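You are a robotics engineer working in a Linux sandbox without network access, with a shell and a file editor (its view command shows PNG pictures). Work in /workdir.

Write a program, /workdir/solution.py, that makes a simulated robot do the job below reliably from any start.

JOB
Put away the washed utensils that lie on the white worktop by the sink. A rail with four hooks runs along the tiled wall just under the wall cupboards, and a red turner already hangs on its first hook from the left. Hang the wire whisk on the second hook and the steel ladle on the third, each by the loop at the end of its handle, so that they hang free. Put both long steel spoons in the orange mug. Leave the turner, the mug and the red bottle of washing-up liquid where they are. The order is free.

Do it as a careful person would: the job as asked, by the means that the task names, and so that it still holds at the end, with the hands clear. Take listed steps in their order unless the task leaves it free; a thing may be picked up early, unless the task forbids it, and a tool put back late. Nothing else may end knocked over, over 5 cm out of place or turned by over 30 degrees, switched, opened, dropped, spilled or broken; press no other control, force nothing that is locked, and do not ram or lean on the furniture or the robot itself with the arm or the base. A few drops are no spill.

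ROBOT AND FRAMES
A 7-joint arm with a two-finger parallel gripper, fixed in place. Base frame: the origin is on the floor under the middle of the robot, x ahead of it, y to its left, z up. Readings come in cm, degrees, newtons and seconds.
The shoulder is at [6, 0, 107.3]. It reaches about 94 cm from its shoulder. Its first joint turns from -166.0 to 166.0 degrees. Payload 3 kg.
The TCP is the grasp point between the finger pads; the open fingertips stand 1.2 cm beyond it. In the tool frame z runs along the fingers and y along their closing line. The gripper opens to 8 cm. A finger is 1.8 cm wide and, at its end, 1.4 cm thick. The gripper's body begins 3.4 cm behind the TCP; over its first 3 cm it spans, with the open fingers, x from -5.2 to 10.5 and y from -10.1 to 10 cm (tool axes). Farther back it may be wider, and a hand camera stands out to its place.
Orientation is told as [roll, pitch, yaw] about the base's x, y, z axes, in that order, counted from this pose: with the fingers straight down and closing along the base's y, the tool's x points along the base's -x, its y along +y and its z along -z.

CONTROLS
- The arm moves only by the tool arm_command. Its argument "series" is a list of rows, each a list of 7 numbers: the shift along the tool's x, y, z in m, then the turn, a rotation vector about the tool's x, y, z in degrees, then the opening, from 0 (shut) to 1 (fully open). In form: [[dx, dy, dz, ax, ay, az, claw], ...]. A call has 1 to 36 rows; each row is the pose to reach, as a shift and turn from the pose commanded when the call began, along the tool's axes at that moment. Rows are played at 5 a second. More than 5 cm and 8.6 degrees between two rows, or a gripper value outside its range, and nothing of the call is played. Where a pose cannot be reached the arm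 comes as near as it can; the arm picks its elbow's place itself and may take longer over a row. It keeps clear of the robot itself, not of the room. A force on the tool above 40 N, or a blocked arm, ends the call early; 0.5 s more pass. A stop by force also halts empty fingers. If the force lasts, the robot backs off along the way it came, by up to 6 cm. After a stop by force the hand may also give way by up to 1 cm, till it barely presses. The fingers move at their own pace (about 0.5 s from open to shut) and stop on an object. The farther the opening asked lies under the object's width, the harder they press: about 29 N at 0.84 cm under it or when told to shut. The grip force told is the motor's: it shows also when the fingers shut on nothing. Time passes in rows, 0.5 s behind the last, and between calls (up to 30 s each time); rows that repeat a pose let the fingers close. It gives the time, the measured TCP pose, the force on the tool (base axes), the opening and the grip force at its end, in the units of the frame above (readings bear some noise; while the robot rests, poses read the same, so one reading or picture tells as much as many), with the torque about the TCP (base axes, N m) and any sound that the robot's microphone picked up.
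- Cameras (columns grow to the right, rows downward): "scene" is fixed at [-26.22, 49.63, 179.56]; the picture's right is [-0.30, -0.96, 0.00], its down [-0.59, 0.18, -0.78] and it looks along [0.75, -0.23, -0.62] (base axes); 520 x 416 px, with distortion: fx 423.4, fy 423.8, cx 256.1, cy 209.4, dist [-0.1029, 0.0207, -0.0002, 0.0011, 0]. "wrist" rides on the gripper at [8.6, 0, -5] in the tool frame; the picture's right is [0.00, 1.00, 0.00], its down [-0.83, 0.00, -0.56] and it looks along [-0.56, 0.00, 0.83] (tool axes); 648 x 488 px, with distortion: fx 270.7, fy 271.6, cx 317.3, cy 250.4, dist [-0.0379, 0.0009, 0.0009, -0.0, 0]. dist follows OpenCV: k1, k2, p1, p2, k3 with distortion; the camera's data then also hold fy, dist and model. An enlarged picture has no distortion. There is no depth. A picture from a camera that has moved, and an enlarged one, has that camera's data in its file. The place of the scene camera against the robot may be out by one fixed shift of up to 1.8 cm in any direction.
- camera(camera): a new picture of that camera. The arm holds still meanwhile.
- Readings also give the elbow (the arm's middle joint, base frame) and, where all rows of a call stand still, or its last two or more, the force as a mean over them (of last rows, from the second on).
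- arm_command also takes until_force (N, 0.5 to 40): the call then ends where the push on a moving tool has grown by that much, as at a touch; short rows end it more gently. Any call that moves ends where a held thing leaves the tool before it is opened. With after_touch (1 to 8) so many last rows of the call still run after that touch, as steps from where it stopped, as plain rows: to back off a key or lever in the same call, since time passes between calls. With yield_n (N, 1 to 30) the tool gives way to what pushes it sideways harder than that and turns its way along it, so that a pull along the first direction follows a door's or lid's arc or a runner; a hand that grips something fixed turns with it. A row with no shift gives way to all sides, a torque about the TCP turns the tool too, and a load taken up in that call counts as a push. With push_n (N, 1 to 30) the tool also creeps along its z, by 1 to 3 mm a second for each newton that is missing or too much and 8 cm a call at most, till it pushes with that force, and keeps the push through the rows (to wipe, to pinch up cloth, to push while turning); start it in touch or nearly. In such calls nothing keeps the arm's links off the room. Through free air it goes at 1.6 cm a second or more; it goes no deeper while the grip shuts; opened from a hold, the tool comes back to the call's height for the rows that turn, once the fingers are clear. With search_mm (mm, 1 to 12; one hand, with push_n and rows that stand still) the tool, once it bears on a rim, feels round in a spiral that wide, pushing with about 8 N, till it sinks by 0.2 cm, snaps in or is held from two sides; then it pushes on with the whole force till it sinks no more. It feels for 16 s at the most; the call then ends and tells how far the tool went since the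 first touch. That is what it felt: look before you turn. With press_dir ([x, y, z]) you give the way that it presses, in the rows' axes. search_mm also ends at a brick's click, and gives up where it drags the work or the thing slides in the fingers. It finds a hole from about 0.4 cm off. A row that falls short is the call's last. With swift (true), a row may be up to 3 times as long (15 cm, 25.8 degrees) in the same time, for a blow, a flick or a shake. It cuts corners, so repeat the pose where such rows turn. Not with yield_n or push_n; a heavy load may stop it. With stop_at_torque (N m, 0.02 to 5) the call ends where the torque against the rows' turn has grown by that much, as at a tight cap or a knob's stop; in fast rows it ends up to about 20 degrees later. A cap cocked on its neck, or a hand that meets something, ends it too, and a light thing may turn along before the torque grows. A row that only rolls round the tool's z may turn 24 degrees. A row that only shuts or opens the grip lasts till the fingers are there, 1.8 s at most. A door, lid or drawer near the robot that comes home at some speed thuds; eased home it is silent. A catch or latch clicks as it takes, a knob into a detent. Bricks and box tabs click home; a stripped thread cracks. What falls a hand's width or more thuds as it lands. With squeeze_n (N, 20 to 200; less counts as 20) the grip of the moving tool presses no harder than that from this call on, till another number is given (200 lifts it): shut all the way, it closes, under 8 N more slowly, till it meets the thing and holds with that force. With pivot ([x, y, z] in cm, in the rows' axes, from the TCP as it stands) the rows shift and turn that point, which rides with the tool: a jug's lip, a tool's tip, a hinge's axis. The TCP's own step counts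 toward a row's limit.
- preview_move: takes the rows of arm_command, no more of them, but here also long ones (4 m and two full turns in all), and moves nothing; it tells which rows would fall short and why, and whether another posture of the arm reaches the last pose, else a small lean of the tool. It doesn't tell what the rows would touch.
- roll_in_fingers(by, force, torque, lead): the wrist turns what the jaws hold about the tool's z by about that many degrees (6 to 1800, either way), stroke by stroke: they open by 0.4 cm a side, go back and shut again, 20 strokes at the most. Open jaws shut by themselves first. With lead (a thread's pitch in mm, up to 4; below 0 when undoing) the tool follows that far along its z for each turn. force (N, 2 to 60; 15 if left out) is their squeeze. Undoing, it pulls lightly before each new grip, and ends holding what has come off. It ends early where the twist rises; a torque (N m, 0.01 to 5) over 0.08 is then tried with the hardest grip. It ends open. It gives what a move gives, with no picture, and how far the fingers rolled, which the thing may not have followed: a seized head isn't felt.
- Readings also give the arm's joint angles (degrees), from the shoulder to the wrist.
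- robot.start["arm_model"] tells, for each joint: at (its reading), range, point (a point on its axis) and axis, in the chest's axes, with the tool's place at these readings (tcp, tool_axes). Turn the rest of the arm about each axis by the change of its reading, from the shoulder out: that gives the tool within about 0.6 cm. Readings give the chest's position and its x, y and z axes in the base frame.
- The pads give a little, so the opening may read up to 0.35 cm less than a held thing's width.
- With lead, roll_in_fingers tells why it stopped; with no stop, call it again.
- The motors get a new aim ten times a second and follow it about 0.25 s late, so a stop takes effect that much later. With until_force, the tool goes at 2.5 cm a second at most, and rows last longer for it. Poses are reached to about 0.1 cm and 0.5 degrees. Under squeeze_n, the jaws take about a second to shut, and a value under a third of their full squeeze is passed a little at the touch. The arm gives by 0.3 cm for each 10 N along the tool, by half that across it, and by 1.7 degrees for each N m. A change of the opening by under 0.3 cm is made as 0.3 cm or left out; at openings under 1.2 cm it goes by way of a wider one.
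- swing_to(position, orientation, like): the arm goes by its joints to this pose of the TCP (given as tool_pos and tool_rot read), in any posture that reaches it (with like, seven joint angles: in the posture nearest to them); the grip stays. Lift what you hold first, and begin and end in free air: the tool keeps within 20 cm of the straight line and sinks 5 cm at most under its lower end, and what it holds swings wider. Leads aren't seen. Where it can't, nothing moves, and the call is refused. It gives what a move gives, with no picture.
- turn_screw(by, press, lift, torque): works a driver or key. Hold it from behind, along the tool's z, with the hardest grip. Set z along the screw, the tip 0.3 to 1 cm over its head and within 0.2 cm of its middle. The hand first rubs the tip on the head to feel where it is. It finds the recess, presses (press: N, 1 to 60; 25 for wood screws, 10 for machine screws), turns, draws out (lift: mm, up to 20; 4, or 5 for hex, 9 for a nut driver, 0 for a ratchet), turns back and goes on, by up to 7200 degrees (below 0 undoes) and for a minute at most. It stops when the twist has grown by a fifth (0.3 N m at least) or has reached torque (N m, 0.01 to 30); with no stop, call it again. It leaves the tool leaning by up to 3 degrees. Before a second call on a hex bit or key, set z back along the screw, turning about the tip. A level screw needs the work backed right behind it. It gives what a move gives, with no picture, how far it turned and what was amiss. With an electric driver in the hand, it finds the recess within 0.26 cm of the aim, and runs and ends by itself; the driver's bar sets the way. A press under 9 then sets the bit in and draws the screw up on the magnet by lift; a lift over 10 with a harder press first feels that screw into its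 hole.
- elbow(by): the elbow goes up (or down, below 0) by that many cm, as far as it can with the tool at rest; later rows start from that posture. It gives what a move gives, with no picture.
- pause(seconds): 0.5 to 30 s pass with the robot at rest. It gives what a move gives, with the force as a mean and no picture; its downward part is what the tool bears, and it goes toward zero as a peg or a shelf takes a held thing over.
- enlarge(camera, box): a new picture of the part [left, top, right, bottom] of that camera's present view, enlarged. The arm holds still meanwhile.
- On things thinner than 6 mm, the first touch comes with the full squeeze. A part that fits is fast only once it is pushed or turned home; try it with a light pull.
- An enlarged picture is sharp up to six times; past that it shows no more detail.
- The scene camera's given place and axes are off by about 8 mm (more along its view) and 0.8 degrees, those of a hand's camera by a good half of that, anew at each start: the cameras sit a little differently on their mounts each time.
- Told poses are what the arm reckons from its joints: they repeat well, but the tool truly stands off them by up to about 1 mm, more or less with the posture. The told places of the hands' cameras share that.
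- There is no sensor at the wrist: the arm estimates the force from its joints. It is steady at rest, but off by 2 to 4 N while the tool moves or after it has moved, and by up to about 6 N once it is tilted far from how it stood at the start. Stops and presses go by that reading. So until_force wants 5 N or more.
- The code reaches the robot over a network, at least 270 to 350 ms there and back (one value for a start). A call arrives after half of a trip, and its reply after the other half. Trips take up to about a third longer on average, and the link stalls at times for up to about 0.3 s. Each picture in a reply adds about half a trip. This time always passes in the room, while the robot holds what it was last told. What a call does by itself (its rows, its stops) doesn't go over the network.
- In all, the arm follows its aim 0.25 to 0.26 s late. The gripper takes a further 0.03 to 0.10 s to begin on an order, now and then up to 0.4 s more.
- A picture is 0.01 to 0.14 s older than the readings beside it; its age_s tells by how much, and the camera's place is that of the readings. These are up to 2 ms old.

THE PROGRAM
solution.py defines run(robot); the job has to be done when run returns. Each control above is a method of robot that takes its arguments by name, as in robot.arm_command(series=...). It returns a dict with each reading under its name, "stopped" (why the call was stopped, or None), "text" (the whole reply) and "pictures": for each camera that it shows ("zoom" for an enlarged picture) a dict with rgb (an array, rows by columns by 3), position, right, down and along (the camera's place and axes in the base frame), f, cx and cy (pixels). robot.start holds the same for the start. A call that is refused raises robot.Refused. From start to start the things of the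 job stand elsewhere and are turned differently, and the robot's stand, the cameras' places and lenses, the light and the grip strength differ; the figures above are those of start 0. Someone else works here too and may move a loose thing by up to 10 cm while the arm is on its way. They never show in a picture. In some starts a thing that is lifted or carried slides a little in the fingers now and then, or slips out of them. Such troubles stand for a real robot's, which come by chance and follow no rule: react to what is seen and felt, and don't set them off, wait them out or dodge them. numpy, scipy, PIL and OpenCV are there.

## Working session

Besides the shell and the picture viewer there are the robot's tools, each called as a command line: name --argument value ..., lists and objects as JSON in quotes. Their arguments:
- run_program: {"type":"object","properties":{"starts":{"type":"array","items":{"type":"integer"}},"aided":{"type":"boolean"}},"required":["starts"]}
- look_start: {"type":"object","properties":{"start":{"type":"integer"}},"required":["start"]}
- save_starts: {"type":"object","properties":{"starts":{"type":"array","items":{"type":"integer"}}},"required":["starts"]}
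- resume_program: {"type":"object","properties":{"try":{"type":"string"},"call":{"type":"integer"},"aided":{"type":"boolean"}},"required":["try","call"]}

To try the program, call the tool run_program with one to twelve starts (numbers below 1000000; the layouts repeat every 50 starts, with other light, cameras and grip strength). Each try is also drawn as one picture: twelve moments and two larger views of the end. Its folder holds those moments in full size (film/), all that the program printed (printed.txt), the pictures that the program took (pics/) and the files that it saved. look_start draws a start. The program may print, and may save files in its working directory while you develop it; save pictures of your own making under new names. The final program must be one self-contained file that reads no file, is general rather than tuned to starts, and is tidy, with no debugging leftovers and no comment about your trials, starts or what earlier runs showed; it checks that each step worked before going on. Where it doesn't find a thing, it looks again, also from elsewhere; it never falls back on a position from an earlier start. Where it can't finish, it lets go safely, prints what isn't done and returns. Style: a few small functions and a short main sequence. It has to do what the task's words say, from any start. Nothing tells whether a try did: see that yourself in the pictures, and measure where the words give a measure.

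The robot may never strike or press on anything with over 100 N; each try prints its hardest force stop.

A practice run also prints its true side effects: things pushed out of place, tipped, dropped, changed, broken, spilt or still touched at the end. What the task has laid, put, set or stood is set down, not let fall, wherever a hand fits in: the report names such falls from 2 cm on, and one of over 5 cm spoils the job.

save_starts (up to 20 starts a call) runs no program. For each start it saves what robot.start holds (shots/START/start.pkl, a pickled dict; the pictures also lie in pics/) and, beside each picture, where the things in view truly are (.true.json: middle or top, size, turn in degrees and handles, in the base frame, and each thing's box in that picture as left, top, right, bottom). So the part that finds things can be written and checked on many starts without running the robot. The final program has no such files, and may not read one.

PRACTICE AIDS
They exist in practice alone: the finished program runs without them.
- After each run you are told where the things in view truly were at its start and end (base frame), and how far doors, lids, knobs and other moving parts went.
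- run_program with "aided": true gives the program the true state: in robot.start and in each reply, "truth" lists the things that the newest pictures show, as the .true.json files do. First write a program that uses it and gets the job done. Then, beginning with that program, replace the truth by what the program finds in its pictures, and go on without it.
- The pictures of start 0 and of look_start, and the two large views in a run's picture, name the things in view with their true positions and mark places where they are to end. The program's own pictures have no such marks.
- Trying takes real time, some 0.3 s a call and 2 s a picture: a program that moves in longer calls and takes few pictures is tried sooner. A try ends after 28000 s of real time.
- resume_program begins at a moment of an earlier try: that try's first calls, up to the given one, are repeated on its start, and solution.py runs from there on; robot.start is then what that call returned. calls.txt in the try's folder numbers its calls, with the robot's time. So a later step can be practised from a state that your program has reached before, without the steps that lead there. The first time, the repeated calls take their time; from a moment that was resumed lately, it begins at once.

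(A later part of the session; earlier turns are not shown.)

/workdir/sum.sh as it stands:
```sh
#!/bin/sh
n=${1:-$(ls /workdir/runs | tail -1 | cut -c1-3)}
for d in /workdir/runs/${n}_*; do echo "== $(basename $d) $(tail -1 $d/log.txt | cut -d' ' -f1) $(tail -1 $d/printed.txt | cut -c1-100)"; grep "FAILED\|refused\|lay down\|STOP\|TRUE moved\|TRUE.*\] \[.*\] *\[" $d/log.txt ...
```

run_program --starts '[168,170,134,136,138,150,151,152,153,154,155,156]' --aided true

```text
start 168: the program ran to its end; ended at 774 s after 423 calls; force stops 0; side effects: none; picture: runs/053_start168/film.png
truly, at the start (base frame, cm): long spoon middle [60.6, 50.4, 91.2], turned -168.0 degrees; mug middle [82.3, 41.4, 95.6], turned -28.0 degrees; whisk middle [15.1, 64.3, 93.7], turned 83.0 degrees; ladle middle [29.0, 55.0, 95.4], turned -90.0 degrees; long spoon middle [39.1, 50.7, 91.2], turned 2.0 degrees
truly, at the end (base frame, cm): long spoon middle [83.0, 40.1, 99.9], turned 82.0 degrees; mug middle [82.3, 41.4, 95.6], turned -28.0 degrees; whisk middle [4.4, 90.4, 128.3], turned 5.0 degrees; ladle middle [13.2, 91.9, 127.5], turned 14.0 degrees; long spoon middle [84.0, 41.6, 100.1], turned 84.0 degrees; purifier temperature dial middle [79.5, 54.4, 122.5], turned to -0.0 degrees (shut 0.0, open 120.0); purifier full cup key middle [87.5, 55.1, 122.0], slid to -0.0 (shut 0.0, open 0.2); hot water unlock key middle [87.5, 55.1, 119.0], slid to -0.0 (shut 0.0, open 0.2); purifier half cup key middle [87.5, 55.1, 125.0], slid to -0.0 (shut 0.0, open 0.2); food waste dryer stop key middle [63.5, 66.8, 98.0], slid to -0.0 (shut 0.0, open 0.2); food waste dryer start key middle [58.5, 66.8, 98.0], slid to -0.0 (shut 0.0, open 0.2); waste dryer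 lid middle [61.0, 77.8, 113.8], turned to -0.0 degrees (shut 0.0, open 95.0)
truly, parts that move: waste dryer lid turns from 0 (shut) to 95 (open) degrees: -0 at the start, -0 to -0 on the way, -0 at the end; food waste dryer start key slides from 0 (shut) to 2 (open) mm: -0 at the start, -0 to -0 on the way, -0 at the end; purifier temperature dial turns from 0 (shut) to 120 (open) degrees: -0 at the start, -0 to -0 on the way, -0 at the end; food waste dryer stop key slides from 0 (shut) to 2 (open) mm: -0 at the start, -0 to -0 on the way, -0 at the end; purifier half cup key slides from 0 (shut) to 2 (open) mm: -0 at the start, -0 to -0 on the way, -0 at the end; purifier full cup key slides from 0 (shut) to 2 (open) mm: -0 at the start, -0 to -0 on the way, -0 at the end; hot water unlock key slides from 0 (shut) to 2 (open) mm: -0 at the start, -0 to -0 on the way, -0 at the end; tap spout turns from 0 (shut) to 60 (open) degrees: 0 at the start, 0 to 0 on the way, 0 at the end
Trouble: the arm stopped: the held thing left the tool; the commanded pose is now the measured one
Trouble: the arm stopped: stopped in row 4: the held thing left the tool; the commanded pose is now the measured one
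All is put away.

start 170: the program ran to its end; ended at 570 s after 287 calls; force stops 0; side effects: none; picture: runs/053_start170/film.png
truly, at the start (base frame, cm): long spoon middle [39.8, -31.3, 91.2], turned -147.0 degrees; mug middle [49.0, -52.3, 95.6], turned -20.0 degrees; whisk middle [50.0, -3.0, 93.7], turned 180.0 degrees; second utensil rail hook top [86.5, 10.0, 142.5], turned -90.0 degrees; ladle middle [50.0, -14.0, 95.4], turned 180.0 degrees; third utensil rail hook top [86.5, 0.0, 142.5], turned -90.0 degrees; long spoon middle [53.3, -31.7, 91.2], turned 9.0 degrees
truly, at the end (base frame, cm): long spoon middle [46.1, -54.8, 100.0], turned -10.0 degrees; mug middle [49.0, -52.3, 95.6], turned -20.0 degrees; whisk middle [85.4, 10.6, 128.3], turned -84.0 degrees; second utensil rail hook top [86.5, 10.0, 142.5], turned -90.0 degrees; ladle middle [87.1, -1.9, 127.5], turned 63.0 degrees; third utensil rail hook top [86.5, 0.0, 142.5], turned -90.0 degrees; long spoon middle [44.6, -53.5, 100.0], turned -13.0 degrees; purifier temperature dial middle [49.4, -64.5, 122.5], turned to -0.0 degrees (shut 0.0, open 120.0); purifier full cup key middle [50.1, -72.5, 122.0], slid to -0.0 (shut 0.0, open 0.2); hot water unlock key middle [50.1, -72.5, 119.0], slid to -0.0 (shut 0.0, open 0.2); purifier half cup key middle [50.1, -72.5, 125.0], slid to -0.0 (shut 0.0, open 0.2); food waste dryer stop key middle [61.8, -48.5, 98.0], slid to -0.0 (shut 0.0, open 0.2); food waste dryer start key middle [61.8, -43.5, 98.0], slid to -0.0 (shut 0.0, open 0.2); waste dryer lid middle [72.8, -46.0, 113.8], turned to -0.0 degrees (shut 0.0, open 95.0); food waste dryer middle [73.0, -46.0, 101.0], turned -90.0 degrees
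truly, parts that move: food waste dryer start key slides from 0 (shut) to 2 (open) mm: -0 at the start, -0 to -0 on the way, -0 at the end; purifier temperature dial turns from 0 (shut) to 120 (open) degrees: -0 at the start, -0 to -0 on the way, -0 at the end; waste dryer lid turns from 0 (shut) to 95 (open) degrees: -0 at the start, -0 to -0 on the way, -0 at the end; food waste dryer stop key slides from 0 (shut) to 2 (open) mm: -0 at the start, -0 to -0 on the way, -0 at the end; tap spout turns from 0 (shut) to 60 (open) degrees: 0 at the start, 0 to 0 on the way, 0 at the end; purifier half cup key slides from 0 (shut) to 2 (open) mm: -0 at the start, -0 to -0 on the way, -0 at the end; purifier full cup key slides from 0 (shut) to 2 (open) mm: -0 at the start, -0 to -0 on the way, -0 at the end; hot water unlock key slides from 0 (shut) to 2 (open) mm: -0 at the start, -0 to -0 on the way, -0 at the end
All is put away.

start 134: the program ran to its end; ended at 533 s after 277 calls; force stops 0; side effects: none; picture: runs/053_start134/film.png
truly, at the start (base frame, cm): long spoon middle [57.5, 23.6, 91.2], turned -56.0 degrees; mug middle [65.5, -9.7, 95.6], turned 177.0 degrees; whisk middle [33.9, 36.8, 93.7], turned -135.0 degrees; second utensil rail hook top [50.6, 71.8, 142.5], turned -45.0 degrees; ladle middle [46.5, 30.6, 95.4], turned -148.0 degrees; long spoon middle [46.9, 3.4, 91.2], turned 35.0 degrees
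truly, at the end (base frame, cm): long spoon middle [70.4, -11.6, 100.2], turned 62.0 degrees; mug middle [65.5, -9.7, 95.6], turned 177.0 degrees; whisk middle [49.3, 71.5, 128.3], turned -39.0 degrees; second utensil rail hook top [50.6, 71.8, 142.5], turned -45.0 degrees; ladle middle [59.2, 64.0, 127.5], turned 114.0 degrees; long spoon middle [69.4, -12.2, 99.7], turned 53.0 degrees; purifier temperature dial middle [77.0, -7.1, 122.5], turned to -0.0 degrees (shut 0.0, open 120.0); purifier full cup key middle [83.2, -12.3, 122.0], slid to -0.0 (shut 0.0, open 0.2); hot water unlock key middle [83.2, -12.3, 119.0], slid to -0.0 (shut 0.0, open 0.2); purifier half cup key middle [83.2, -12.3, 125.0], slid to -0.0 (shut 0.0, open 0.2); food waste dryer stop key middle [74.5, 13.0, 98.0], slid to -0.0 (shut 0.0, open 0.2); food waste dryer start key middle [71.0, 16.5, 98.0], slid to -0.0 (shut 0.0, open 0.2); waste dryer lid middle [80.5, 22.5, 113.8], turned to -0.0 degrees (shut 0.0, open 95.0); food waste dryer middle [80.6, 22.6, 101.0], turned -45.0 degrees
truly, parts that move: purifier temperature dial turns from 0 (shut) to 120 (open) degrees: -0 at the start, -0 to -0 on the way, -0 at the end; food waste dryer start key slides from 0 (shut) to 2 (open) mm: -0 at the start, -0 to -0 on the way, -0 at the end; food waste dryer stop key slides from 0 (shut) to 2 (open) mm: -0 at the start, -0 to -0 on the way, -0 at the end; waste dryer lid turns from 0 (shut) to 95 (open) degrees: -0 at the start, -0 to -0 on the way, -0 at the end; hot water unlock key slides from 0 (shut) to 2 (open) mm: -0 at the start, -0 to -0 on the way, -0 at the end; purifier full cup key slides from 0 (shut) to 2 (open) mm: -0 at the start, -0 to -0 on the way, -0 at the end; purifier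 half cup key slides from 0 (shut) to 2 (open) mm: -0 at the start, -0 to -0 on the way, -0 at the end; tap spout turns from 0 (shut) to 60 (open) degrees: 0 at the start, 0 to 0 on the way, 0 at the end
All is put away.

start 136: the program ran to its end; ended at 1311 s after 622 calls; force stops 0; side effects: none; picture: runs/053_start136/film.png
truly, at the start (base frame, cm): long spoon middle [34.6, 22.0, 91.2], turned -135.0 degrees; mug middle [24.9, 17.6, 95.6], turned 128.0 degrees; whisk middle [21.4, 51.8, 93.7], turned -140.0 degrees; second utensil rail hook top [32.9, 82.4, 142.5], turned -45.0 degrees; ladle middle [24.0, 39.6, 95.4], turned -135.0 degrees; third utensil rail hook top [39.9, 75.3, 142.5], turned -45.0 degrees; long spoon middle [37.4, 29.9, 91.2], turned 33.0 degrees
truly, at the end (base frame, cm): long spoon middle [26.8, 13.5, 100.0], turned 20.0 degrees; mug middle [24.9, 17.6, 95.6], turned 128.0 degrees; whisk middle [31.7, 82.1, 128.3], turned -39.0 degrees; second utensil rail hook top [32.9, 82.4, 142.5], turned -45.0 degrees; ladle middle [41.5, 74.4, 127.5], turned 116.0 degrees; third utensil rail hook top [39.9, 75.3, 142.5], turned -45.0 degrees; long spoon middle [27.1, 12.7, 100.2], turned 20.0 degrees; food waste dryer start key middle [53.3, 27.1, 98.0], slid to -0.0 (shut 0.0, open 0.2); food waste dryer stop key middle [56.8, 23.6, 98.0], slid to -0.0 (shut 0.0, open 0.2); waste dryer lid middle [62.8, 33.1, 113.8], turned to -0.0 degrees (shut 0.0, open 95.0); food waste dryer middle [62.9, 33.2, 101.0], turned -45.0 degrees
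truly, parts that move: food waste dryer start key slides from 0 (shut) to 2 (open) mm: -0 at the start, -0 to -0 on the way, -0 at the end; waste dryer lid turns from 0 (shut) to 95 (open) degrees: -0 at the start, -0 to -0 on the way, -0 at the end; tap spout turns from 0 (shut) to 60 (open) degrees: 0 at the start, 0 to 0 on the way, 0 at the end; food waste dryer stop key slides from 0 (shut) to 2 (open) mm: -0 at the start, -0 to -0 on the way, -0 at the end; purifier temperature dial turns from 0 (shut) to 120 (open) degrees: -0 at the start, -0 to -0 on the way, -0 at the end; purifier half cup key slides from 0 (shut) to 2 (open) mm: -0 at the start, -0 to -0 on the way, -0 at the end; purifier full cup key slides from 0 (shut) to 2 (open) mm: -0 at the start, -0 to -0 on the way, -0 at the end; hot water unlock key slides from 0 (shut) to 2 (open) mm: -0 at the start, -0 to -0 on the way, -0 at the end
Trouble: the arm stopped: stopped in row 5: the held thing left the tool; the commanded pose is now the measured one
Trouble: the ladle is not between the fingers
Trouble: the ladle will not lie on its handle
All is put away.

start 138: the program ran to its end; ended at 1775 s after 898 calls; force stops 0; side effects: none; picture: runs/053_start138/film.png
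truly, at the start (base frame, cm): long spoon middle [36.3, 10.7, 91.2], turned -173.0 degrees; mug middle [55.1, -8.8, 95.6], turned -137.0 degrees; whisk middle [19.4, 36.4, 93.7], turned -139.0 degrees; ladle middle [31.1, 32.5, 95.4], turned -135.0 degrees; long spoon middle [45.6, 24.2, 91.2], turned -142.0 degrees; purifier temperature dial middle [66.4, -3.6, 122.5], turned to -0.0 degrees (shut 0.0, open 120.0)
truly, at the end (base frame, cm): long spoon middle [57.2, -10.3, 100.0], turned 20.0 degrees; mug middle [55.1, -8.8, 95.6], turned -137.0 degrees; whisk middle [38.7, 75.0, 128.3], turned -39.0 degrees; ladle middle [48.5, 67.2, 127.5], turned 119.0 degrees; long spoon middle [57.2, -11.0, 100.1], turned 16.0 degrees; purifier temperature dial middle [66.4, -3.6, 122.5], turned to -0.0 degrees (shut 0.0, open 120.0); purifier full cup key middle [72.6, -8.7, 122.0], slid to -0.0 (shut 0.0, open 0.2); hot water unlock key middle [72.6, -8.7, 119.0], slid to -0.0 (shut 0.0, open 0.2); purifier half cup key middle [72.6, -8.7, 125.0], slid to -0.0 (shut 0.0, open 0.2); food waste dryer stop key middle [63.9, 16.5, 98.0], slid to -0.0 (shut 0.0, open 0.2); food waste dryer start key middle [60.3, 20.1, 98.0], slid to -0.0 (shut 0.0, open 0.2); waste dryer lid middle [69.8, 26.0, 113.8], turned to -0.0 degrees (shut 0.0, open 95.0)
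truly, parts that move: purifier temperature dial turns from 0 (shut) to 120 (open) degrees: -0 at the start, -0 to -0 on the way, -0 at the end; waste dryer lid turns from 0 (shut) to 95 (open) degrees: -0 at the start, -0 to -0 on the way, -0 at the end; purifier half cup key slides from 0 (shut) to 2 (open) mm: -0 at the start, -0 to -0 on the way, -0 at the end; food waste dryer start key slides from 0 (shut) to 2 (open) mm: -0 at the start, -0 to -0 on the way, -0 at the end; food waste dryer stop key slides from 0 (shut) to 2 (open) mm: -0 at the start, -0 to -0 on the way, -0 at the end; tap spout turns from 0 (shut) to 60 (open) degrees: 0 at the start, 0 to 0 on the way, 0 at the end; purifier full cup key slides from 0 (shut) to 2 (open) mm: -0 at the start, -0 to -0 on the way, -0 at the end; hot water unlock key slides from 0 (shut) to 2 (open) mm: -0 at the start, -0 to -0 on the way, -0 at the end
Trouble: the arm stopped: stopped in row 3: the held thing left the tool; the commanded pose is now the measured one
Trouble: the arm stopped: stopped in row 6: the held thing left the tool; the commanded pose is now the measured one
Trouble: the ladle would not catch on its hook
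Trouble: the arm stopped: stopped in row 5: the held thing left the tool; the commanded pose is now the measured one
Trouble: the arm stopped: stopped in row 6: the held thing left the tool; the commanded pose is now the measured one
Trouble: the ladle is not between the fingers
All is put away.

start 150: the program ran to its end; ended at 606 s after 321 calls; force stops 0; side effects: none; picture: runs/053_start150/film.png
truly, at the start (base frame, cm): long spoon middle [64.1, -4.2, 91.2], turned 153.0 degrees; mug middle [74.0, -10.1, 95.6], turned -127.0 degrees; whisk middle [47.9, 41.2, 93.7], turned -130.0 degrees; ladle middle [45.3, 25.5, 95.4], turned -135.0 degrees; long spoon middle [51.9, 2.8, 91.2], turned 112.0 degrees
truly, at the end (base frame, cm): long spoon middle [75.1, -11.8, 99.7], turned 6.0 degrees; mug middle [74.0, -10.1, 95.6], turned -127.0 degrees; whisk middle [52.9, 68.0, 128.3], turned -39.0 degrees; ladle middle [62.7, 60.1, 127.5], turned 119.0 degrees; long spoon middle [76.2, -12.1, 100.2], turned 16.0 degrees; purifier temperature dial middle [80.5, -10.7, 122.5], turned to -0.0 degrees (shut 0.0, open 120.0); hot water unlock key middle [86.7, -15.8, 119.0], slid to -0.0 (shut 0.0, open 0.2); purifier full cup key middle [86.7, -15.8, 122.0], slid to -0.0 (shut 0.0, open 0.2); purifier half cup key middle [86.7, -15.8, 125.0], slid to -0.0 (shut 0.0, open 0.2); food waste dryer stop key middle [78.0, 9.4, 98.0], slid to -0.0 (shut 0.0, open 0.2); waste dryer lid middle [84.0, 18.9, 113.8], turned to -0.0 degrees (shut 0.0, open 95.0); food waste dryer start key middle [74.5, 13.0, 98.0], slid to -0.0 (shut 0.0, open 0.2); food waste dryer middle [84.1, 19.1, 101.0], turned -45.0 degrees
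truly, parts that move: tap spout turns from 0 (shut) to 60 (open) degrees: 0 at the start, 0 to 0 on the way, 0 at the end; purifier temperature dial turns from 0 (shut) to 120 (open) degrees: -0 at the start, -0 to -0 on the way, -0 at the end; waste dryer lid turns from 0 (shut) to 95 (open) degrees: -0 at the start, -0 to -0 on the way, -0 at the end; food waste dryer start key slides from 0 (shut) to 2 (open) mm: -0 at the start, -0 to -0 on the way, -0 at the end; food waste dryer stop key slides from 0 (shut) to 2 (open) mm: -0 at the start, -0 to -0 on the way, -0 at the end; purifier half cup key slides from 0 (shut) to 2 (open) mm: -0 at the start, -0 to -0 on the way, -0 at the end; purifier full cup key slides from 0 (shut) to 2 (open) mm: -0 at the start, -0 to -0 on the way, -0 at the end; hot water unlock key slides from 0 (shut) to 2 (open) mm: -0 at the start, -0 to -0 on the way, -0 at the end
All is put away.

start 151: the program ran to its end; ended at 813 s after 439 calls; force stops 1, the hardest at 40 N; side effects: none; picture: runs/053_start151/film.png
truly, at the start (base frame, cm): long spoon middle [34.2, 15.7, 91.2], turned -142.0 degrees; mug middle [50.8, 3.8, 95.6], turned -140.0 degrees; whisk middle [23.3, 47.4, 93.7], turned -135.0 degrees; ladle middle [31.1, 39.6, 95.4], turned -135.0 degrees; third utensil rail hook top [47.0, 75.3, 142.5], turned -45.0 degrees; long spoon middle [42.6, 28.4, 91.2], turned -143.0 degrees
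truly, at the end (base frame, cm): long spoon middle [54.1, 3.4, 101.2], turned 43.0 degrees; mug middle [50.8, 3.8, 95.6], turned -140.0 degrees; whisk middle [38.7, 82.1, 128.3], turned -38.0 degrees; ladle middle [48.6, 74.3, 127.5], turned 119.0 degrees; long spoon middle [54.7, 2.8, 99.7], turned 43.0 degrees; food waste dryer stop key middle [63.9, 23.6, 98.0], slid to -0.0 (shut 0.0, open 0.2); food waste dryer start key middle [60.4, 27.1, 98.0], slid to -0.0 (shut 0.0, open 0.2); waste dryer lid middle [69.8, 33.1, 113.8], turned to -0.0 degrees (shut 0.0, open 95.0); food waste dryer middle [70.0, 33.2, 101.0], turned -45.0 degrees
truly, parts that move: waste dryer lid turns from 0 (shut) to 95 (open) degrees: -0 at the start, -0 to -0 on the way, -0 at the end; food waste dryer start key slides from 0 (shut) to 2 (open) mm: -0 at the start, -0 to -0 on the way, -0 at the end; food waste dryer stop key slides from 0 (shut) to 2 (open) mm: -0 at the start, -0 to -0 on the way, -0 at the end; purifier temperature dial turns from 0 (shut) to 120 (open) degrees: -0 at the start, -0 to -0 on the way, -0 at the end; purifier full cup key slides from 0 (shut) to 2 (open) mm: -0 at the start, -0 to -0 on the way, -0 at the end; hot water unlock key slides from 0 (shut) to 2 (open) mm: -0 at the start, -0 to -0 on the way, -0 at the end; tap spout turns from 0 (shut) to 60 (open) degrees: 0 at the start, 0 to 0 on the way, 0 at the end; tap lever turns from 0 (shut) to 40 (open) degrees: -0 at the start, -0 to -0 on the way, -0 at the end
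Trouble: the ladle is no longer where it was seen
Trouble: the arm stopped: stopped in row 3: the held thing left the tool; the commanded pose is now the measured one
Trouble: the arm stopped: stopped in row 3: the held thing left the tool; the commanded pose is now the measured one
All is put away.

start 152: the program ran to its end; ended at 589 s after 307 calls; force stops 0; side effects: none; picture: runs/053_start152/film.png
truly, at the start (base frame, cm): long spoon middle [55.5, -47.6, 91.2], turned -12.0 degrees; mug middle [43.6, -67.6, 95.6], turned 171.0 degrees; whisk middle [55.0, -7.0, 93.7], turned -172.0 degrees; second utensil rail hook top [86.5, 5.0, 142.5], turned -90.0 degrees; ladle middle [50.0, -19.0, 95.4], turned 180.0 degrees; third utensil rail hook top [86.5, -5.0, 142.5], turned -90.0 degrees; long spoon middle [38.3, -46.1, 91.2], turned -95.0 degrees
truly, at the end (base frame, cm): long spoon middle [44.4, -65.3, 100.0], turned 30.0 degrees; mug middle [42.8, -67.5, 95.6], turned 159.0 degrees; whisk middle [85.5, 5.7, 128.3], turned -85.0 degrees; second utensil rail hook top [86.5, 5.0, 142.5], turned -90.0 degrees; ladle middle [86.9, -6.8, 127.5], turned 71.0 degrees; third utensil rail hook top [86.5, -5.0, 142.5], turned -90.0 degrees; long spoon middle [41.4, -67.2, 99.9], turned -120.0 degrees; purifier temperature dial middle [49.4, -69.5, 122.5], turned to -0.0 degrees (shut 0.0, open 120.0); hot water unlock key middle [50.1, -77.5, 119.0], slid to -0.0 (shut 0.0, open 0.2); purifier full cup key middle [50.1, -77.5, 122.0], slid to -0.0 (shut 0.0, open 0.2); purifier half cup key middle [50.1, -77.5, 125.0], slid to -0.0 (shut 0.0, open 0.2); food waste dryer stop key middle [61.8, -53.5, 98.0], slid to -0.0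 (shut 0.0, open 0.2); food waste dryer start key middle [61.8, -48.5, 98.0], slid to -0.0 (shut 0.0, open 0.2); waste dryer lid middle [72.8, -51.0, 113.8], turned to -0.0 degrees (shut 0.0, open 95.0); food waste dryer middle [73.0, -51.0, 101.0], turned -90.0 degrees
truly, parts that move: tap spout turns from 0 (shut) to 60 (open) degrees: 0 at the start, 0 to 0 on the way, 0 at the end; waste dryer lid turns from 0 (shut) to 95 (open) degrees: -0 at the start, -0 to -0 on the way, -0 at the end; purifier temperature dial turns from 0 (shut) to 120 (open) degrees: -0 at the start, -0 to -0 on the way, -0 at the end; food waste dryer start key slides from 0 (shut) to 2 (open) mm: -0 at the start, -0 to -0 on the way, -0 at the end; food waste dryer stop key slides from 0 (shut) to 2 (open) mm: -0 at the start, -0 to -0 on the way, -0 at the end; purifier half cup key slides from 0 (shut) to 2 (open) mm: -0 at the start, -0 to -0 on the way, -0 at the end; purifier full cup key slides from 0 (shut) to 2 (open) mm: -0 at the start, -0 to -0 on the way, -0 at the end; hot water unlock key slides from 0 (shut) to 2 (open) mm: -0 at the start, -0 to -0 on the way, -0 at the end
All is put away.

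start 153: the program ran to its end; ended at 574 s after 299 calls; force stops 0; side effects: none; picture: runs/053_start153/film.png
truly, at the start (base frame, cm): long spoon middle [41.9, -35.5, 91.2], turned 143.0 degrees; mug middle [39.1, -65.3, 95.6], turned -101.0 degrees; whisk middle [55.0, 2.0, 93.7], turned 180.0 degrees; ladle middle [55.0, -9.0, 95.4], turned 180.0 degrees; long spoon middle [58.7, -28.3, 91.2], turned -1.0 degrees
truly, at the end (base frame, cm): long spoon middle [37.7, -66.5, 100.0], turned -24.0 degrees; mug middle [39.1, -65.3, 95.6], turned -101.0 degrees; whisk middle [90.5, 15.7, 128.3], turned -85.0 degrees; ladle middle [91.8, 3.2, 127.5], turned 74.0 degrees; long spoon middle [36.6, -65.0, 99.9], turned -27.0 degrees; purifier temperature dial middle [54.4, -59.5, 122.5], turned to -0.0 degrees (shut 0.0, open 120.0); purifier full cup key middle [55.1, -67.5, 122.0], slid to -0.0 (shut 0.0, open 0.2); hot water unlock key middle [55.1, -67.5, 119.0], slid to -0.0 (shut 0.0, open 0.2); purifier half cup key middle [55.1, -67.5, 125.0], slid to -0.0 (shut 0.0, open 0.2); food waste dryer stop key middle [66.8, -43.5, 98.0], slid to -0.0 (shut 0.0, open 0.2); food waste dryer start key middle [66.8, -38.5, 98.0], slid to -0.0 (shut 0.0, open 0.2); waste dryer lid middle [77.8, -41.0, 113.8], turned to -0.0 degrees (shut 0.0, open 95.0)
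truly, parts that move: tap spout turns from 0 (shut) to 60 (open) degrees: 0 at the start, 0 to 0 on the way, 0 at the end; food waste dryer start key slides from 0 (shut) to 2 (open) mm: -0 at the start, -0 to -0 on the way, -0 at the end; waste dryer lid turns from 0 (shut) to 95 (open) degrees: -0 at the start, -0 to -0 on the way, -0 at the end; food waste dryer stop key slides from 0 (shut) to 2 (open) mm: -0 at the start, -0 to -0 on the way, -0 at the end; purifier temperature dial turns from 0 (shut) to 120 (open) degrees: -0 at the start, -0 to -0 on the way, -0 at the end; purifier half cup key slides from 0 (shut) to 2 (open) mm: -0 at the start, -0 to -0 on the way, -0 at the end; purifier full cup key slides from 0 (shut) to 2 (open) mm: -0 at the start, -0 to -0 on the way, -0 at the end; hot water unlock key slides from 0 (shut) to 2 (open) mm: -0 at the start, -0 to -0 on the way, -0 at the end
All is put away.

start 154: the program ran to its end; ended at 571 s after 313 calls; force stops 0; side effects: none; picture: runs/053_start154/film.png
truly, at the start (base frame, cm): long spoon middle [55.7, 14.8, 91.2], turned -134.0 degrees; mug middle [76.3, 4.7, 95.6], turned -150.0 degrees; whisk middle [37.5, 40.3, 93.7], turned -135.0 degrees; second utensil rail hook top [54.1, 75.3, 142.5], turned -45.0 degrees; ladle middle [45.3, 32.5, 95.4], turned -135.0 degrees; third utensil rail hook top [61.2, 68.2, 142.5], turned -45.0 degrees; long spoon middle [53.4, 20.2, 91.2], turned -135.0 degrees
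truly, at the end (base frame, cm): long spoon middle [76.8, 3.0, 99.9], turned -10.0 degrees; mug middle [76.3, 4.7, 95.6], turned -150.0 degrees; whisk middle [52.9, 75.1, 128.3], turned -41.0 degrees; second utensil rail hook top [54.1, 75.3, 142.5], turned -45.0 degrees; ladle middle [62.7, 67.2, 127.5], turned 119.0 degrees; third utensil rail hook top [61.2, 68.2, 142.5], turned -45.0 degrees; long spoon middle [77.7, 2.1, 100.1], turned -5.0 degrees; purifier temperature dial middle [80.5, -3.6, 122.5], turned to -0.0 degrees (shut 0.0, open 120.0); waste dryer lid middle [84.0, 26.0, 113.8], turned to -0.0 degrees (shut 0.0, open 95.0); food waste dryer stop key middle [78.0, 16.5, 98.0], slid to -0.0 (shut 0.0, open 0.2); food waste dryer start key middle [74.5, 20.1, 98.0], slid to -0.0 (shut 0.0, open 0.2); hot water unlock key middle [86.7, -8.7, 119.0], slid to -0.0 (shut 0.0, open 0.2); purifier full cup key middle [86.7, -8.7, 122.0], slid to -0.0 (shut 0.0, open 0.2); purifier half cup key middle [86.7, -8.7, 125.0], slid to -0.0 (shut 0.0, open 0.2); food waste dryer middle [84.1, 26.2, 101.0], turned -45.0 degrees
truly, parts that move: tap spout turns from 0 (shut) to 60 (open) degrees: 0 at the start, 0 to 0 on the way, 0 at the end; waste dryer lid turns from 0 (shut) to 95 (open) degrees: -0 at the start, -0 to -0 on the way, -0 at the end; purifier temperature dial turns from 0 (shut) to 120 (open) degrees: -0 at the start, -0 to -0 on the way, -0 at the end; food waste dryer start key slides from 0 (shut) to 2 (open) mm: -0 at the start, -0 to -0 on the way, -0 at the end; food waste dryer stop key slides from 0 (shut) to 2 (open) mm: -0 at the start, -0 to -0 on the way, -0 at the end; purifier half cup key slides from 0 (shut) to 2 (open) mm: -0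 at the start, -0 to -0 on the way, -0 at the end; purifier full cup key slides from 0 (shut) to 2 (open) mm: -0 at the start, -0 to -0 on the way, -0 at the end; hot water unlock key slides from 0 (shut) to 2 (open) mm: -0 at the start, -0 to -0 on the way, -0 at the end
All is put away.

start 155: the program ran to its end; ended at 1084 s after 560 calls; force stops 1, the hardest at 40 N; side effects: none; picture: runs/053_start155/film.png
truly, at the start (base frame, cm): long spoon middle [41.7, 14.9, 91.2], turned -135.0 degrees; mug middle [62.5, -16.5, 95.6], turned -25.0 degrees; whisk middle [27.6, 45.3, 93.7], turned 42.0 degrees; second utensil rail hook top [39.9, 75.3, 142.5], turned -45.0 degrees; ladle middle [31.1, 32.5, 95.4], turned -135.0 degrees; long spoon middle [49.8, 31.1, 91.2], turned 123.0 degrees
truly, at the end (base frame, cm): long spoon middle [61.4, -18.5, 100.0], turned 29.0 degrees; mug middle [62.5, -16.5, 95.6], turned -25.0 degrees; whisk middle [38.7, 75.0, 128.3], turned -39.0 degrees; ladle middle [48.5, 67.4, 127.5], turned 116.0 degrees; long spoon middle [62.0, -18.9, 100.0], turned 25.0 degrees; purifier temperature dial middle [66.4, -3.6, 122.5], turned to -0.0 degrees (shut 0.0, open 120.0); purifier full cup key middle [72.6, -8.7, 122.0], slid to -0.0 (shut 0.0, open 0.2); hot water unlock key middle [72.6, -8.7, 119.0], slid to -0.0 (shut 0.0, open 0.2); purifier half cup key middle [72.6, -8.7, 125.0], slid to -0.0 (shut 0.0, open 0.2); food waste dryer stop key middle [63.9, 16.5, 98.0], slid to -0.0 (shut 0.0, open 0.2); food waste dryer start key middle [60.3, 20.1, 98.0], slid to -0.0 (shut 0.0, open 0.2); waste dryer lid middle [69.8, 26.0, 113.8], turned to -0.0 degrees (shut 0.0, open 95.0)
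truly, parts that move: third kitchen wall cupboard cupboard door turns from 0 (shut) to 94 (open) degrees: 0 at the start, 0 to 0 on the way, 0 at the end; waste dryer lid turns from 0 (shut) to 95 (open) degrees: -0 at the start, -0 to -0 on the way, -0 at the end; food waste dryer start key slides from 0 (shut) to 2 (open) mm: -0 at the start, -0 to -0 on the way, -0 at the end; food waste dryer stop key slides from 0 (shut) to 2 (open) mm: -0 at the start, -0 to -0 on the way, -0 at the end; purifier temperature dial turns from 0 (shut) to 120 (open) degrees: -0 at the start, -0 to -0 on the way, -0 at the end; purifier half cup key slides from 0 (shut) to 2 (open) mm: -0 at the start, -0 to -0 on the way, -0 at the end; purifier full cup key slides from 0 (shut) to 2 (open) mm: -0 at the start, -0 to -0 on the way, -0 at the end; hot water unlock key slides from 0 (shut) to 2 (open) mm: -0 at the start, -0 to -0 on the way, -0 at the end
Trouble: the whisk's loop would not go over its hook
Trouble: the second spoon has shifted in the fingers
All is put away.

start 156: the program ran to its end; ended at 577 s after 293 calls; force stops 0; side effects: none; picture: runs/053_start156/film.png
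truly, at the start (base frame, cm): long spoon middle [44.3, 1.6, 91.2], turned 163.0 degrees; mug middle [60.8, -17.2, 95.6], turned 142.0 degrees; whisk middle [30.4, 33.2, 93.7], turned -135.0 degrees; second utensil rail hook top [47.0, 68.2, 142.5], turned -45.0 degrees; ladle middle [38.2, 25.5, 95.4], turned -135.0 degrees; long spoon middle [55.8, 16.3, 91.2], turned -150.0 degrees
truly, at the end (base frame, cm): long spoon middle [64.3, -20.2, 100.5], turned 46.0 degrees; mug middle [60.8, -17.2, 95.6], turned 142.0 degrees; whisk middle [45.8, 68.0, 128.3], turned -36.0 degrees; ladle middle [55.8, 60.3, 127.5], turned 111.0 degrees; long spoon middle [64.8, -20.7, 100.0], turned 45.0 degrees; purifier temperature dial middle [73.5, -10.7, 122.5], turned to -0.0 degrees (shut 0.0, open 120.0); purifier full cup key middle [79.7, -15.8, 122.0], slid to -0.0 (shut 0.0, open 0.2); purifier half cup key middle [79.7, -15.8, 125.0], slid to -0.0 (shut 0.0, open 0.2); hot water unlock key middle [79.7, -15.8, 119.0], slid to -0.0 (shut 0.0, open 0.2); food waste dryer stop key middle [71.0, 9.4, 98.0], slid to -0.0 (shut 0.0, open 0.2); food waste dryer start key middle [67.4, 13.0, 98.0], slid to -0.0 (shut 0.0, open 0.2); waste dryer lid middle [76.9, 18.9, 113.8], turned to -0.0 degrees (shut 0.0, open 95.0)
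truly, parts that move: waste dryer lid turns from 0 (shut) to 95 (open) degrees: -0 at the start, -0 to -0 on the way, -0 at the end; food waste dryer start key slides from 0 (shut) to 2 (open) mm: -0 at the start, -0 to -0 on the way, -0 at the end; purifier temperature dial turns from 0 (shut) to 120 (open) degrees: -0 at the start, -0 to -0 on the way, -0 at the end; purifier half cup key slides from 0 (shut) to 2 (open) mm: -0 at the start, -0 to -0 on the way, -0 at the end; purifier full cup key slides from 0 (shut) to 2 (open) mm: -0 at the start, -0 to -0 on the way, -0 at the end; hot water unlock key slides from 0 (shut) to 2 (open) mm: -0 at the start, -0 to -0 on the way, -0 at the end; food waste dryer stop key slides from 0 (shut) to 2 (open) mm: -0 at the start, -0 to -0 on the way, -0 at the end; tap spout turns from 0 (shut) to 60 (open) degrees: 0 at the start, 0 to 0 on the way, 0 at the end
All is put away.
```

```bash
cd /workdir; ./sum.sh 053 | cut -c1-210; echo; grep -h "seated\|lowered.*expected" runs/053_*/log.txt | cut -c1-120
```

```text
== 053_start134 [532/1097] All is put away.
== 053_start136 [1310/2285] All is put away.
[287/608] STOP pick stopped in row 5: the held thing left the tool; the commanded pose is now the measured one [-0.1, -1.3, -0.7] [  53.1  -26.6   14.5  151.5    7.1   52.4 -162.9]
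[287/608] FAILED the arm stopped: stopped in row 5: the held thing left the tool; the commanded pose is now the measured one
[483/958] FAILED the ladle is not between the fingers
[484/960] lay down ladle 1 [ -1.77 -16.    92.6    0.    -5.3    0.  ]
[539/1101] STOP lay_down stopped in row 19: the held thing left the tool; the commanded pose is now the measured on [0.1, -2.9, -1.8] [  60.    18.5    7.5  106.3    0.    60.4 -157.9]
[818/1512] FAILED the ladle will not lie on its handle
== 053_start138 [1775/3098] All is put away.
[148/376] STOP pick stopped in row 3: the held thing left the tool; the commanded pose is now the measured one [-0.6, 0.2, 0.3] [ 112.7  -18.1  -55.3  158.2  -56.4   14.5 -110.3]
[148/376] FAILED the arm stopped: stopped in row 3: the held thing left the tool; the commanded pose is now the measured one
[291/605] STOP pick stopped in row 6: the held thing left the tool; the commanded pose is now the measured one [-0.8, 0.8, 0.5] [  56.5  -27.2   10.2  153.    20.3   36.4 -167.7]
[291/605] FAILED the arm stopped: stopped in row 6: the held thing left the tool; the commanded pose is now the measured one
[645/1246] FAILED the ladle would not catch on its hook
[646/1249] lay down ladle 1 [ -1.77 -16.    92.6    0.    -5.3    0.  ]
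[877/1652] STOP pick stopped in row 5: the held thing left the tool; the commanded pose is now the measured one [0.4, 0.3, 0.3] [  48.1    3.9   10.5  120.3   -1.6   53.6 -165.2]
[877/1652] FAILED the arm stopped: stopped in row 5: the held thing left the tool; the commanded pose is now the measured one
[1013/1860] STOP pick stopped in row 6: the held thing left the tool; the commanded pose is now the measured one [0.6, 0.9, 0.2] [  58.5    4.9   -0.3  115.6   -0.6   57.2 -166.4]
[1013/1860] FAILED the arm stopped: stopped in row 6: the held thing left the tool; the commanded pose is now the measured one
[1404/2498] FAILED the ladle is not between the fingers
[1405/2501] lay down ladle 1 [-16.6   -9.6   92.6    2.08  -5.02  44.97]
[1445/2593] STOP lay_down the held thing left the tool; the commanded pose is now the measured one [1.2, 0.8, 0.7] [ -21.3   28.    83.6  108.4    4.1  102.6 -101. ]
[1445/2594] lay down ladle 0 [-23.34 -26.    92.6    0.    -5.3    0.  ]
== 053_start150 [606/1171] All is put away.
== 053_start151 [812/1509] All is put away.
[236/558] FAILED the ladle is no longer where it was seen
[484/991] STOP pick stopped in row 3: the held thing left the tool; the commanded pose is now the measured one [-1.6, -0.1, 0.3] [ 63.   -2.  -17.2 142.1  -9.1  40.8 105.2]
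[484/991] FAILED the arm stopped: stopped in row 3: the held thing left the tool; the commanded pose is now the measured one
[626/1221] STOP close_on stopped in row 1: the force on the tool passed its limit at 40 N (the readings are from af [-1.1, -0.5, 1.3] [ 30.3 -25.1  11.5 169.1  -0.3  35.7  92.7]
[629/1226] STOP pick stopped in row 3: the held thing left the tool; the commanded pose is now the measured one [-0.2, -1.1, 0.3] [ 30.8 -28.7  11.2 168.2   0.4  40.2  92. ]
[629/1226] FAILED the arm stopped: stopped in row 3: the held thing left the tool; the commanded pose is now the measured one
== 053_start152 [588/1049] All is put away.
[496/888]    TRUE moved stand_in_mug mug [-0.4  0.   0. ]
[500/894]    TRUE moved stand_in_mug mug [-0.7  1.5  0.4]
[502/899]    TRUE moved see_standing mug [ 0.3 -1.4 -0.4]
== 053_start153 [574/1113] All is put away.
== 053_start154 [571/1120] All is put away.
== 053_start155 [1083/2005] All is put away.
[263/632] FAILED the whisk's loop would not go over its hook
[264/637] lay down whisk 1 [ -7.91 -16.    91.98   0.     4.1    0.  ]
[675/1342] STOP close_on stopped in row 1: the force on the tool passed its limit at 40 N (the readings are from af [1.1, 0.9, 1.6] [ 35.  -15.7  -4.1 161.4 -11.1  33.5  85.3]
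[685/1361] FAILED the second spoon has shifted in the fingers
[687/1364] lay down second spoon 1 [-24.45 -21.    91.3    0.     1.2    0.  ]
[700/1391] STOP lay_down the held thing left the tool; the commanded pose is now the measured one [0.1, 1.7, 0.5] [ 32.6 -43.7   4.5 153.2  -4.7  74.9   4.2]
[700/1392] lay down second spoon 0 [-22.92 -21.    91.3    0.     1.2    0.  ]
== 053_start156 [576/1179] All is put away.
== 053_start168 [773/1392] All is put away.
[378/757] STOP stand_in_mug the held thing left the tool; the commanded pose is now the measured one [0.3, 1.0, 0.8] [ 35.5   3.3  16.5 117.8   0.2  53.3 -47.8]
[378/757] FAILED the arm stopped: the held thing left the tool; the commanded pose is now the measured one
[460/900] STOP pick stopped in row 4: the held thing left the tool; the commanded pose is now the measured one [-0.2, -0.2, 0.2] [ 35.1  10.4  15.4 118.    1.   48.1 -42.8]
[460/900] FAILED the arm stopped: stopped in row 4: the held thing left the tool; the commanded pose is now the measured one
== 053_start170 [570/1110] All is put away.

[328/735] lowered 0 [0.01 0.64 0.93] [3.4, -1.4, -2.5] True expected 0.60
[328/738] seated [-0.18 -0.16  0.73] [ 1.21  1.6  -0.37]
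[477/946] lowered 0 [0.08 0.76 1.44] [1.4, 2.2, -1.4] True expected 0.45
[477/948] seated [-0.01 -0.44  1.49] [ 0.76  1.49 -0.29]
[1218/2151] lowered 0 [0.07 0.74 1.02] [0.8, -0.9, -0.5] True expected 0.54
[1218/2152] seated [-0.01  0.18  1.08] [1.07 1.58 0.18]
[594/1140] lowered 0 [0.14 0.39 1.87] [1.8, 1.7, 1.2] True expected 0.51
[594/1142] seated [-0.11 -1.33  1.66] [ 0.2   1.42 -1.08]
[611/1176] lowered 0.30 [0.37 1.31 2.03] [2.6, 0.5, 0.1] True expected 0.51
[611/1178] seated [-0.09 -1.35  1.67] [ 0.13  1.44 -1.07]
[626/1209] lowered 0 [ 0.21 -0.06  1.92] [2.2, 1.0, 1.0] True expected 0.51
[626/1211] seated [ 0.01 -1.13  1.83] [ 0.08  1.45 -0.85]
[640/1236] lowered -0.40 [-0.34  0.69  3.43] [3.2, 1.7, 1.5] True expected 0.51
[640/1238] seated [-0.55 -1.32  3.15] [-1.05  0.48 -0.75]
[1366/2427] lowered 0 [0.1  0.66 1.65] [2.3, 0.9, -0.8] True expected 0.53
[1366/2429] seated [-0.15 -0.63  1.57] [ 0.5   1.29 -0.58]
[1383/2459] lowered 0.30 [0.25 1.35 1.79] [2.6, 1.0, 1.1] True expected 0.53
[1383/2460] seated [-0.11 -1.16  1.52] [ 0.36  1.35 -1.08]
[1399/2488] lowered 0 [0.27 0.08 1.6 ] [1.9, -1.1, -0.1] True expected 0.53
[1399/2490] seated [ 0.   -1.23  1.53] [ 0.32  1.45 -1.15]
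[1683/2956] lowered 0 [0.08 0.48 1.6 ] [2.6, 0.4, 1.2] True expected 0.51
[1683/2958] seated [-0.21 -0.87  1.47] [ 0.55  1.35 -0.71]
[329/693] lowered 0 [-0.12  0.7   0.84] [-2.1, 2.7, 3.1] True expected 0.60
[329/695] seated [-0.25  0.61  0.86] [1.41 1.47 0.42]
[434/910] lowered 0 [-0.03  0.53  1.26] [1.3, -3.1, 0.9] True expected 0.60
[434/912] seated [-0.31 -0.42  1.05] [ 0.88  1.35 -0.51]
[324/597] lowered 0 [0.08 0.68 1.23] [1.5, 0.8, -1.0] True expected 0.51
[324/599] seated [-0.12 -0.41  1.1 ] [ 0.99  1.51 -0.34]
[318/678] lowered 0 [0.   0.45 1.12] [0.0, 0.5, -2.6] True expected 0.56
[318/680] seated [-0.26 -0.65  0.83] [ 0.98  1.54 -0.67]
[328/689] lowered 0 [0.07 0.41 1.41] [-0.3, 1.3, 1.5] True expected 0.56
[328/691] seated [-0.04 -0.19  1.23] [ 0.77  1.53 -0.06]
[629/1275] lowered 0 [0.02 0.77 0.73] [-1.4, -1.5, 2.1] True expected 0.54
[629/1276] seated [-0.07  0.76  0.76] [1.38 1.64 0.76]
[306/699] lowered 0 [0.03 0.51 1.02] [2.3, -1.9, -1.7] True expected 0.51
[306/702] seated [-0.15 -0.7   0.88] [ 1.11  1.59 -0.68]
[325/672] lowered 0 [ 0.15 -0.31  1.17] [1.3, 0.7, 0.7] True expected 0.70
[325/674] seated [-0.16  0.3   1.09] [ 0.64 -1.5  -0.13]
[311/676] lowered 0 [0.09 0.64 0.83] [2.4, -0.2, -3.4] True expected 0.52
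[311/678] seated [ 0.05 -0.88  0.32] [ 1.26  1.91 -1.22]
```

```bash
cd /workdir/runs; grep -B10 -A6 "STOP" 053_start151/log.txt | cut -c1-220 | head -80; echo ======; grep -B12 -A8 "STOP" 053_start155/log.txt | cut -c1-220 | head -60
```

```text
[434/912] seated [-0.31 -0.42  1.05] [ 0.88  1.35 -0.51]
[439/920] swung [-0.6, -2.8, 1.7] None
[444/929]    TRUE in hand hang [ 4.49  3.38 -3.72 10.04  1.74 -1.49] [ 0.15  3.48 -0.33 -0.06  1.88 -0.44]
[464/962] hangs ladle 0.63 37
[471/972] close first spoon 0.91 [-0.36  0.4  -0.01  0.01  0.   -0.71] 0.00 38
[471/972] end -0.07 1.00
[476/979] close first spoon 0.81 [-0.    0.   -0.   -0.   -0.    0.01] 0.00 39
[476/979] end -0.02 0.00
[480/984] down [ 0.   -0.02 -0.16 -0.12  0.1  -0.21] [-2.5, -2.8, 4.6] None
[482/989] grip 0.74 37.90
[484/991] STOP pick stopped in row 3: the held thing left the tool; the commanded pose is now the measured one [-1.6, -0.1, 0.3] [ 63.   -2.  -17.2 142.1  -9.1  40.8 105.2]
[484/991]    TRUE in hand pick [-5.08 -0.1   3.42] 
[484/991] FAILED the arm stopped: stopped in row 3: the held thing left the tool; the commanded pose is now the measured one
[497/1010] hangs whisk 0.77 40
[500/1015] hangs ladle 0.73 41
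[521/1055] spot mug 0.87 [-45.96 -63.76] 175.08
[521/1059] spot first spoon 0.90 [-34.98 -29.95] 83.01
--
[582/1157] held first spoon 0.63 [-0.13 -0.13 -0.   -0.   -0.    0.28] 0.74 49
[582/1160] close mug 0.80 [ 0.15 -0.07 -0.    0.   -0.    0.61] 0.00 50
[592/1176] lowered 0 0.08 [-1.1, -0.9, 4.3] None 0.74
[594/1178]    TRUE in hand stand_in_mug [-6.53  0.05  2.66] [-1.76 -0.02  0.39]
[603/1191] stands 1.15 -88.98 [-0.19 -0.    0.   -0.    1.84 -0.55] 51
[616/1208] close second spoon 0.98 [-0.43  0.22 -0.01  0.02 -0.   -0.95] 0.00 52
[616/1208] end -0.42 1.00
[621/1215] close second spoon 0.62 [-0.   -0.09 -0.   -0.01  0.    0.26] 0.00 53
[621/1215] end 0.00 0.00
[625/1220] down [ 0.02  0.01 -0.18 -0.08  0.2   0.24] [-2.0, 2.5, 6.5] None
[626/1221] STOP close_on stopped in row 1: the force on the tool passed its limit at 40 N (the readings are from af [-1.1, -0.5, 1.3] [ 30.3 -25.1  11.5 169.1  -0.3  35.7  92.7]
[628/1223] grip 0.74 38.30
[629/1226] STOP pick stopped in row 3: the held thing left the tool; the commanded pose is now the measured one [-0.2, -1.1, 0.3] [ 30.8 -28.7  11.2 168.2   0.4  40.2  92. ]
[629/1226]    TRUE in hand pick [-4.75 -0.07  3.54] 
[629/1226] FAILED the arm stopped: stopped in row 3: the held thing left the tool; the commanded pose is now the measured one
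[644/1244] hangs whisk 0.78 54
[647/1249] hangs ladle 0.73 55
[673/1292] spot mug 0.73 [-45.89 -63.73] 174.05
[673/1297] spot second spoon 0.79 [-49.48 -32.77] 82.89
======
[629/1275] lowered 0 [0.02 0.77 0.73] [-1.4, -1.5, 2.1] True expected 0.54
[629/1276] held ladle 0.75 [-0.    0.11  0.04 -0.    0.07 -0.05] 1.10 55
[629/1276] seated [-0.07  0.76  0.76] [1.38 1.64 0.76]
[634/1284]    TRUE in hand hang [ 4.47 -0.05 -3.08 10.15 -0.04 -0.62] [-0.15  0.05 -0.09 -0.06 -0.04 -0.39]
[634/1284] swung [1.3, -1.3, 4.6] None
[639/1293]    TRUE in hand hang [ 4.73  3.24 -4.01 10.2   1.84 -1.31] [ 0.26  3.29 -0.93  0.05  1.88 -0.69]
[657/1320] hangs ladle 0.75 56
[665/1329] close second spoon 0.82 [-0.08  0.18 -0.   -0.   -0.    0.19] 0.00 57
[665/1329] end -0.10 1.00
[670/1336] close second spoon 0.90 [-0.    0.01 -0.    0.   -0.   -0.07] 0.00 58
[670/1336] end 0.00 0.00
[674/1340] down [ 0.05  0.02 -0.2  -0.02  0.1  -0.24] [-0.8, 2.5, 3.8] None
[675/1342] STOP close_on stopped in row 1: the force on the tool passed its limit at 40 N (the readings are from af [1.1, 0.9, 1.6] [ 35.  -15.7  -4.1 161.4 -11.1  33.5  85.3]
[681/1353] grip 0.84 4.40
[683/1355]    TRUE in hand pick [-5.07 -0.07  2.44] 
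[685/1359]    TRUE in hand pick [-2.08 -0.1   6.27] [ 2.99 -0.03  3.83]
[685/1361] held second spoon 0.15 [ 0.22  0.08  0.    0.    0.   -1.88] 0.87 59
[685/1361] FAILED the second spoon has shifted in the fingers
[687/1364] lay down second spoon 1 [-24.45 -21.    91.3    0.     1.2    0.  ]
[695/1382]    TRUE in hand lay_down [-1.54 -0.03  6.63] [0.54 0.07 0.36]
[696/1385]    TRUE in hand lay_down [-0.82  0.04  6.82] [0.72 0.08 0.18]
[700/1391] STOP lay_down the held thing left the tool; the commanded pose is now the measured one [0.1, 1.7, 0.5] [ 32.6 -43.7   4.5 153.2  -4.7  74.9   4.2]
[700/1391]    TRUE in hand lay_down [ 9.56  4.04 19.15] [10.38  4.   12.33]
[700/1392] lay down second spoon 0 [-22.92 -21.    91.3    0.     1.2    0.  ]
[701/1394]    TRUE in hand lay_down [ 9.97  6.79 19.82] [0.42 2.75 0.68]
[703/1396]    TRUE in hand lay_down [ 9.49 10.51 20.17] [-0.49  3.72  0.34]
[705/1398]    TRUE in hand lay_down [ -3.56 -17.55  17.57] [-13.05 -28.06  -2.6 ]
[706/1400]    TRUE in hand lay_down [  6.25 -14.97  17.51] [ 9.82  2.58 -0.05]
[708/1402]    TRUE in hand lay_down [13.01 -8.04 16.99] [ 6.76  6.92 -0.52]
[710/1404]    TRUE in hand lay_down [15.35  1.4  16.27] [ 2.34  9.44 -0.72]
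```

```bash
cd /workdir; ls; wc -l src/*.py; cat build.sh sum.sh
```

```text
build.sh
dev
logs.sh
pics
runs
shots
solution.py
src
src_048
src_052
src_053
src_pre_drag
start0
sum.sh
v
   81 src/a_geometry.py
  100 src/b_model.py
  288 src/c_arm.py
  191 src/d_view.py
   33 src/e_kitchen.py
  145 src/f_things.py
   74 src/g_survey.py
  305 src/h_pick.py
  183 src/i_hang.py
   75 src/j_mug.py
   71 src/k_job.py
 1546 total
#!/bin/sh
cd /workdir; cat src/[a-y]_*.py dev/dbg.py dev/$1.py > solution.py; python -c "import ast;ast.parse(open('/workdir/solution.py').read())"; python -m pyflakes solution.py 2>/dev/null | head
#!/bin/sh
n=${1:-$(ls /workdir/runs | tail -1 | cut -c1-3)}
for d in /workdir/runs/${n}_*; do echo "== $(basename $d) $(tail -1 $d/log.txt | cut -d' ' -f1) $(tail -1 $d/printed.txt | cut -c1-100)"; grep "FAILED\|refused\|lay down\|STOP\|TRUE moved\|TRUE.*\] \[.*\] *\[" $d/log.txt | cut -c1-200; done
```

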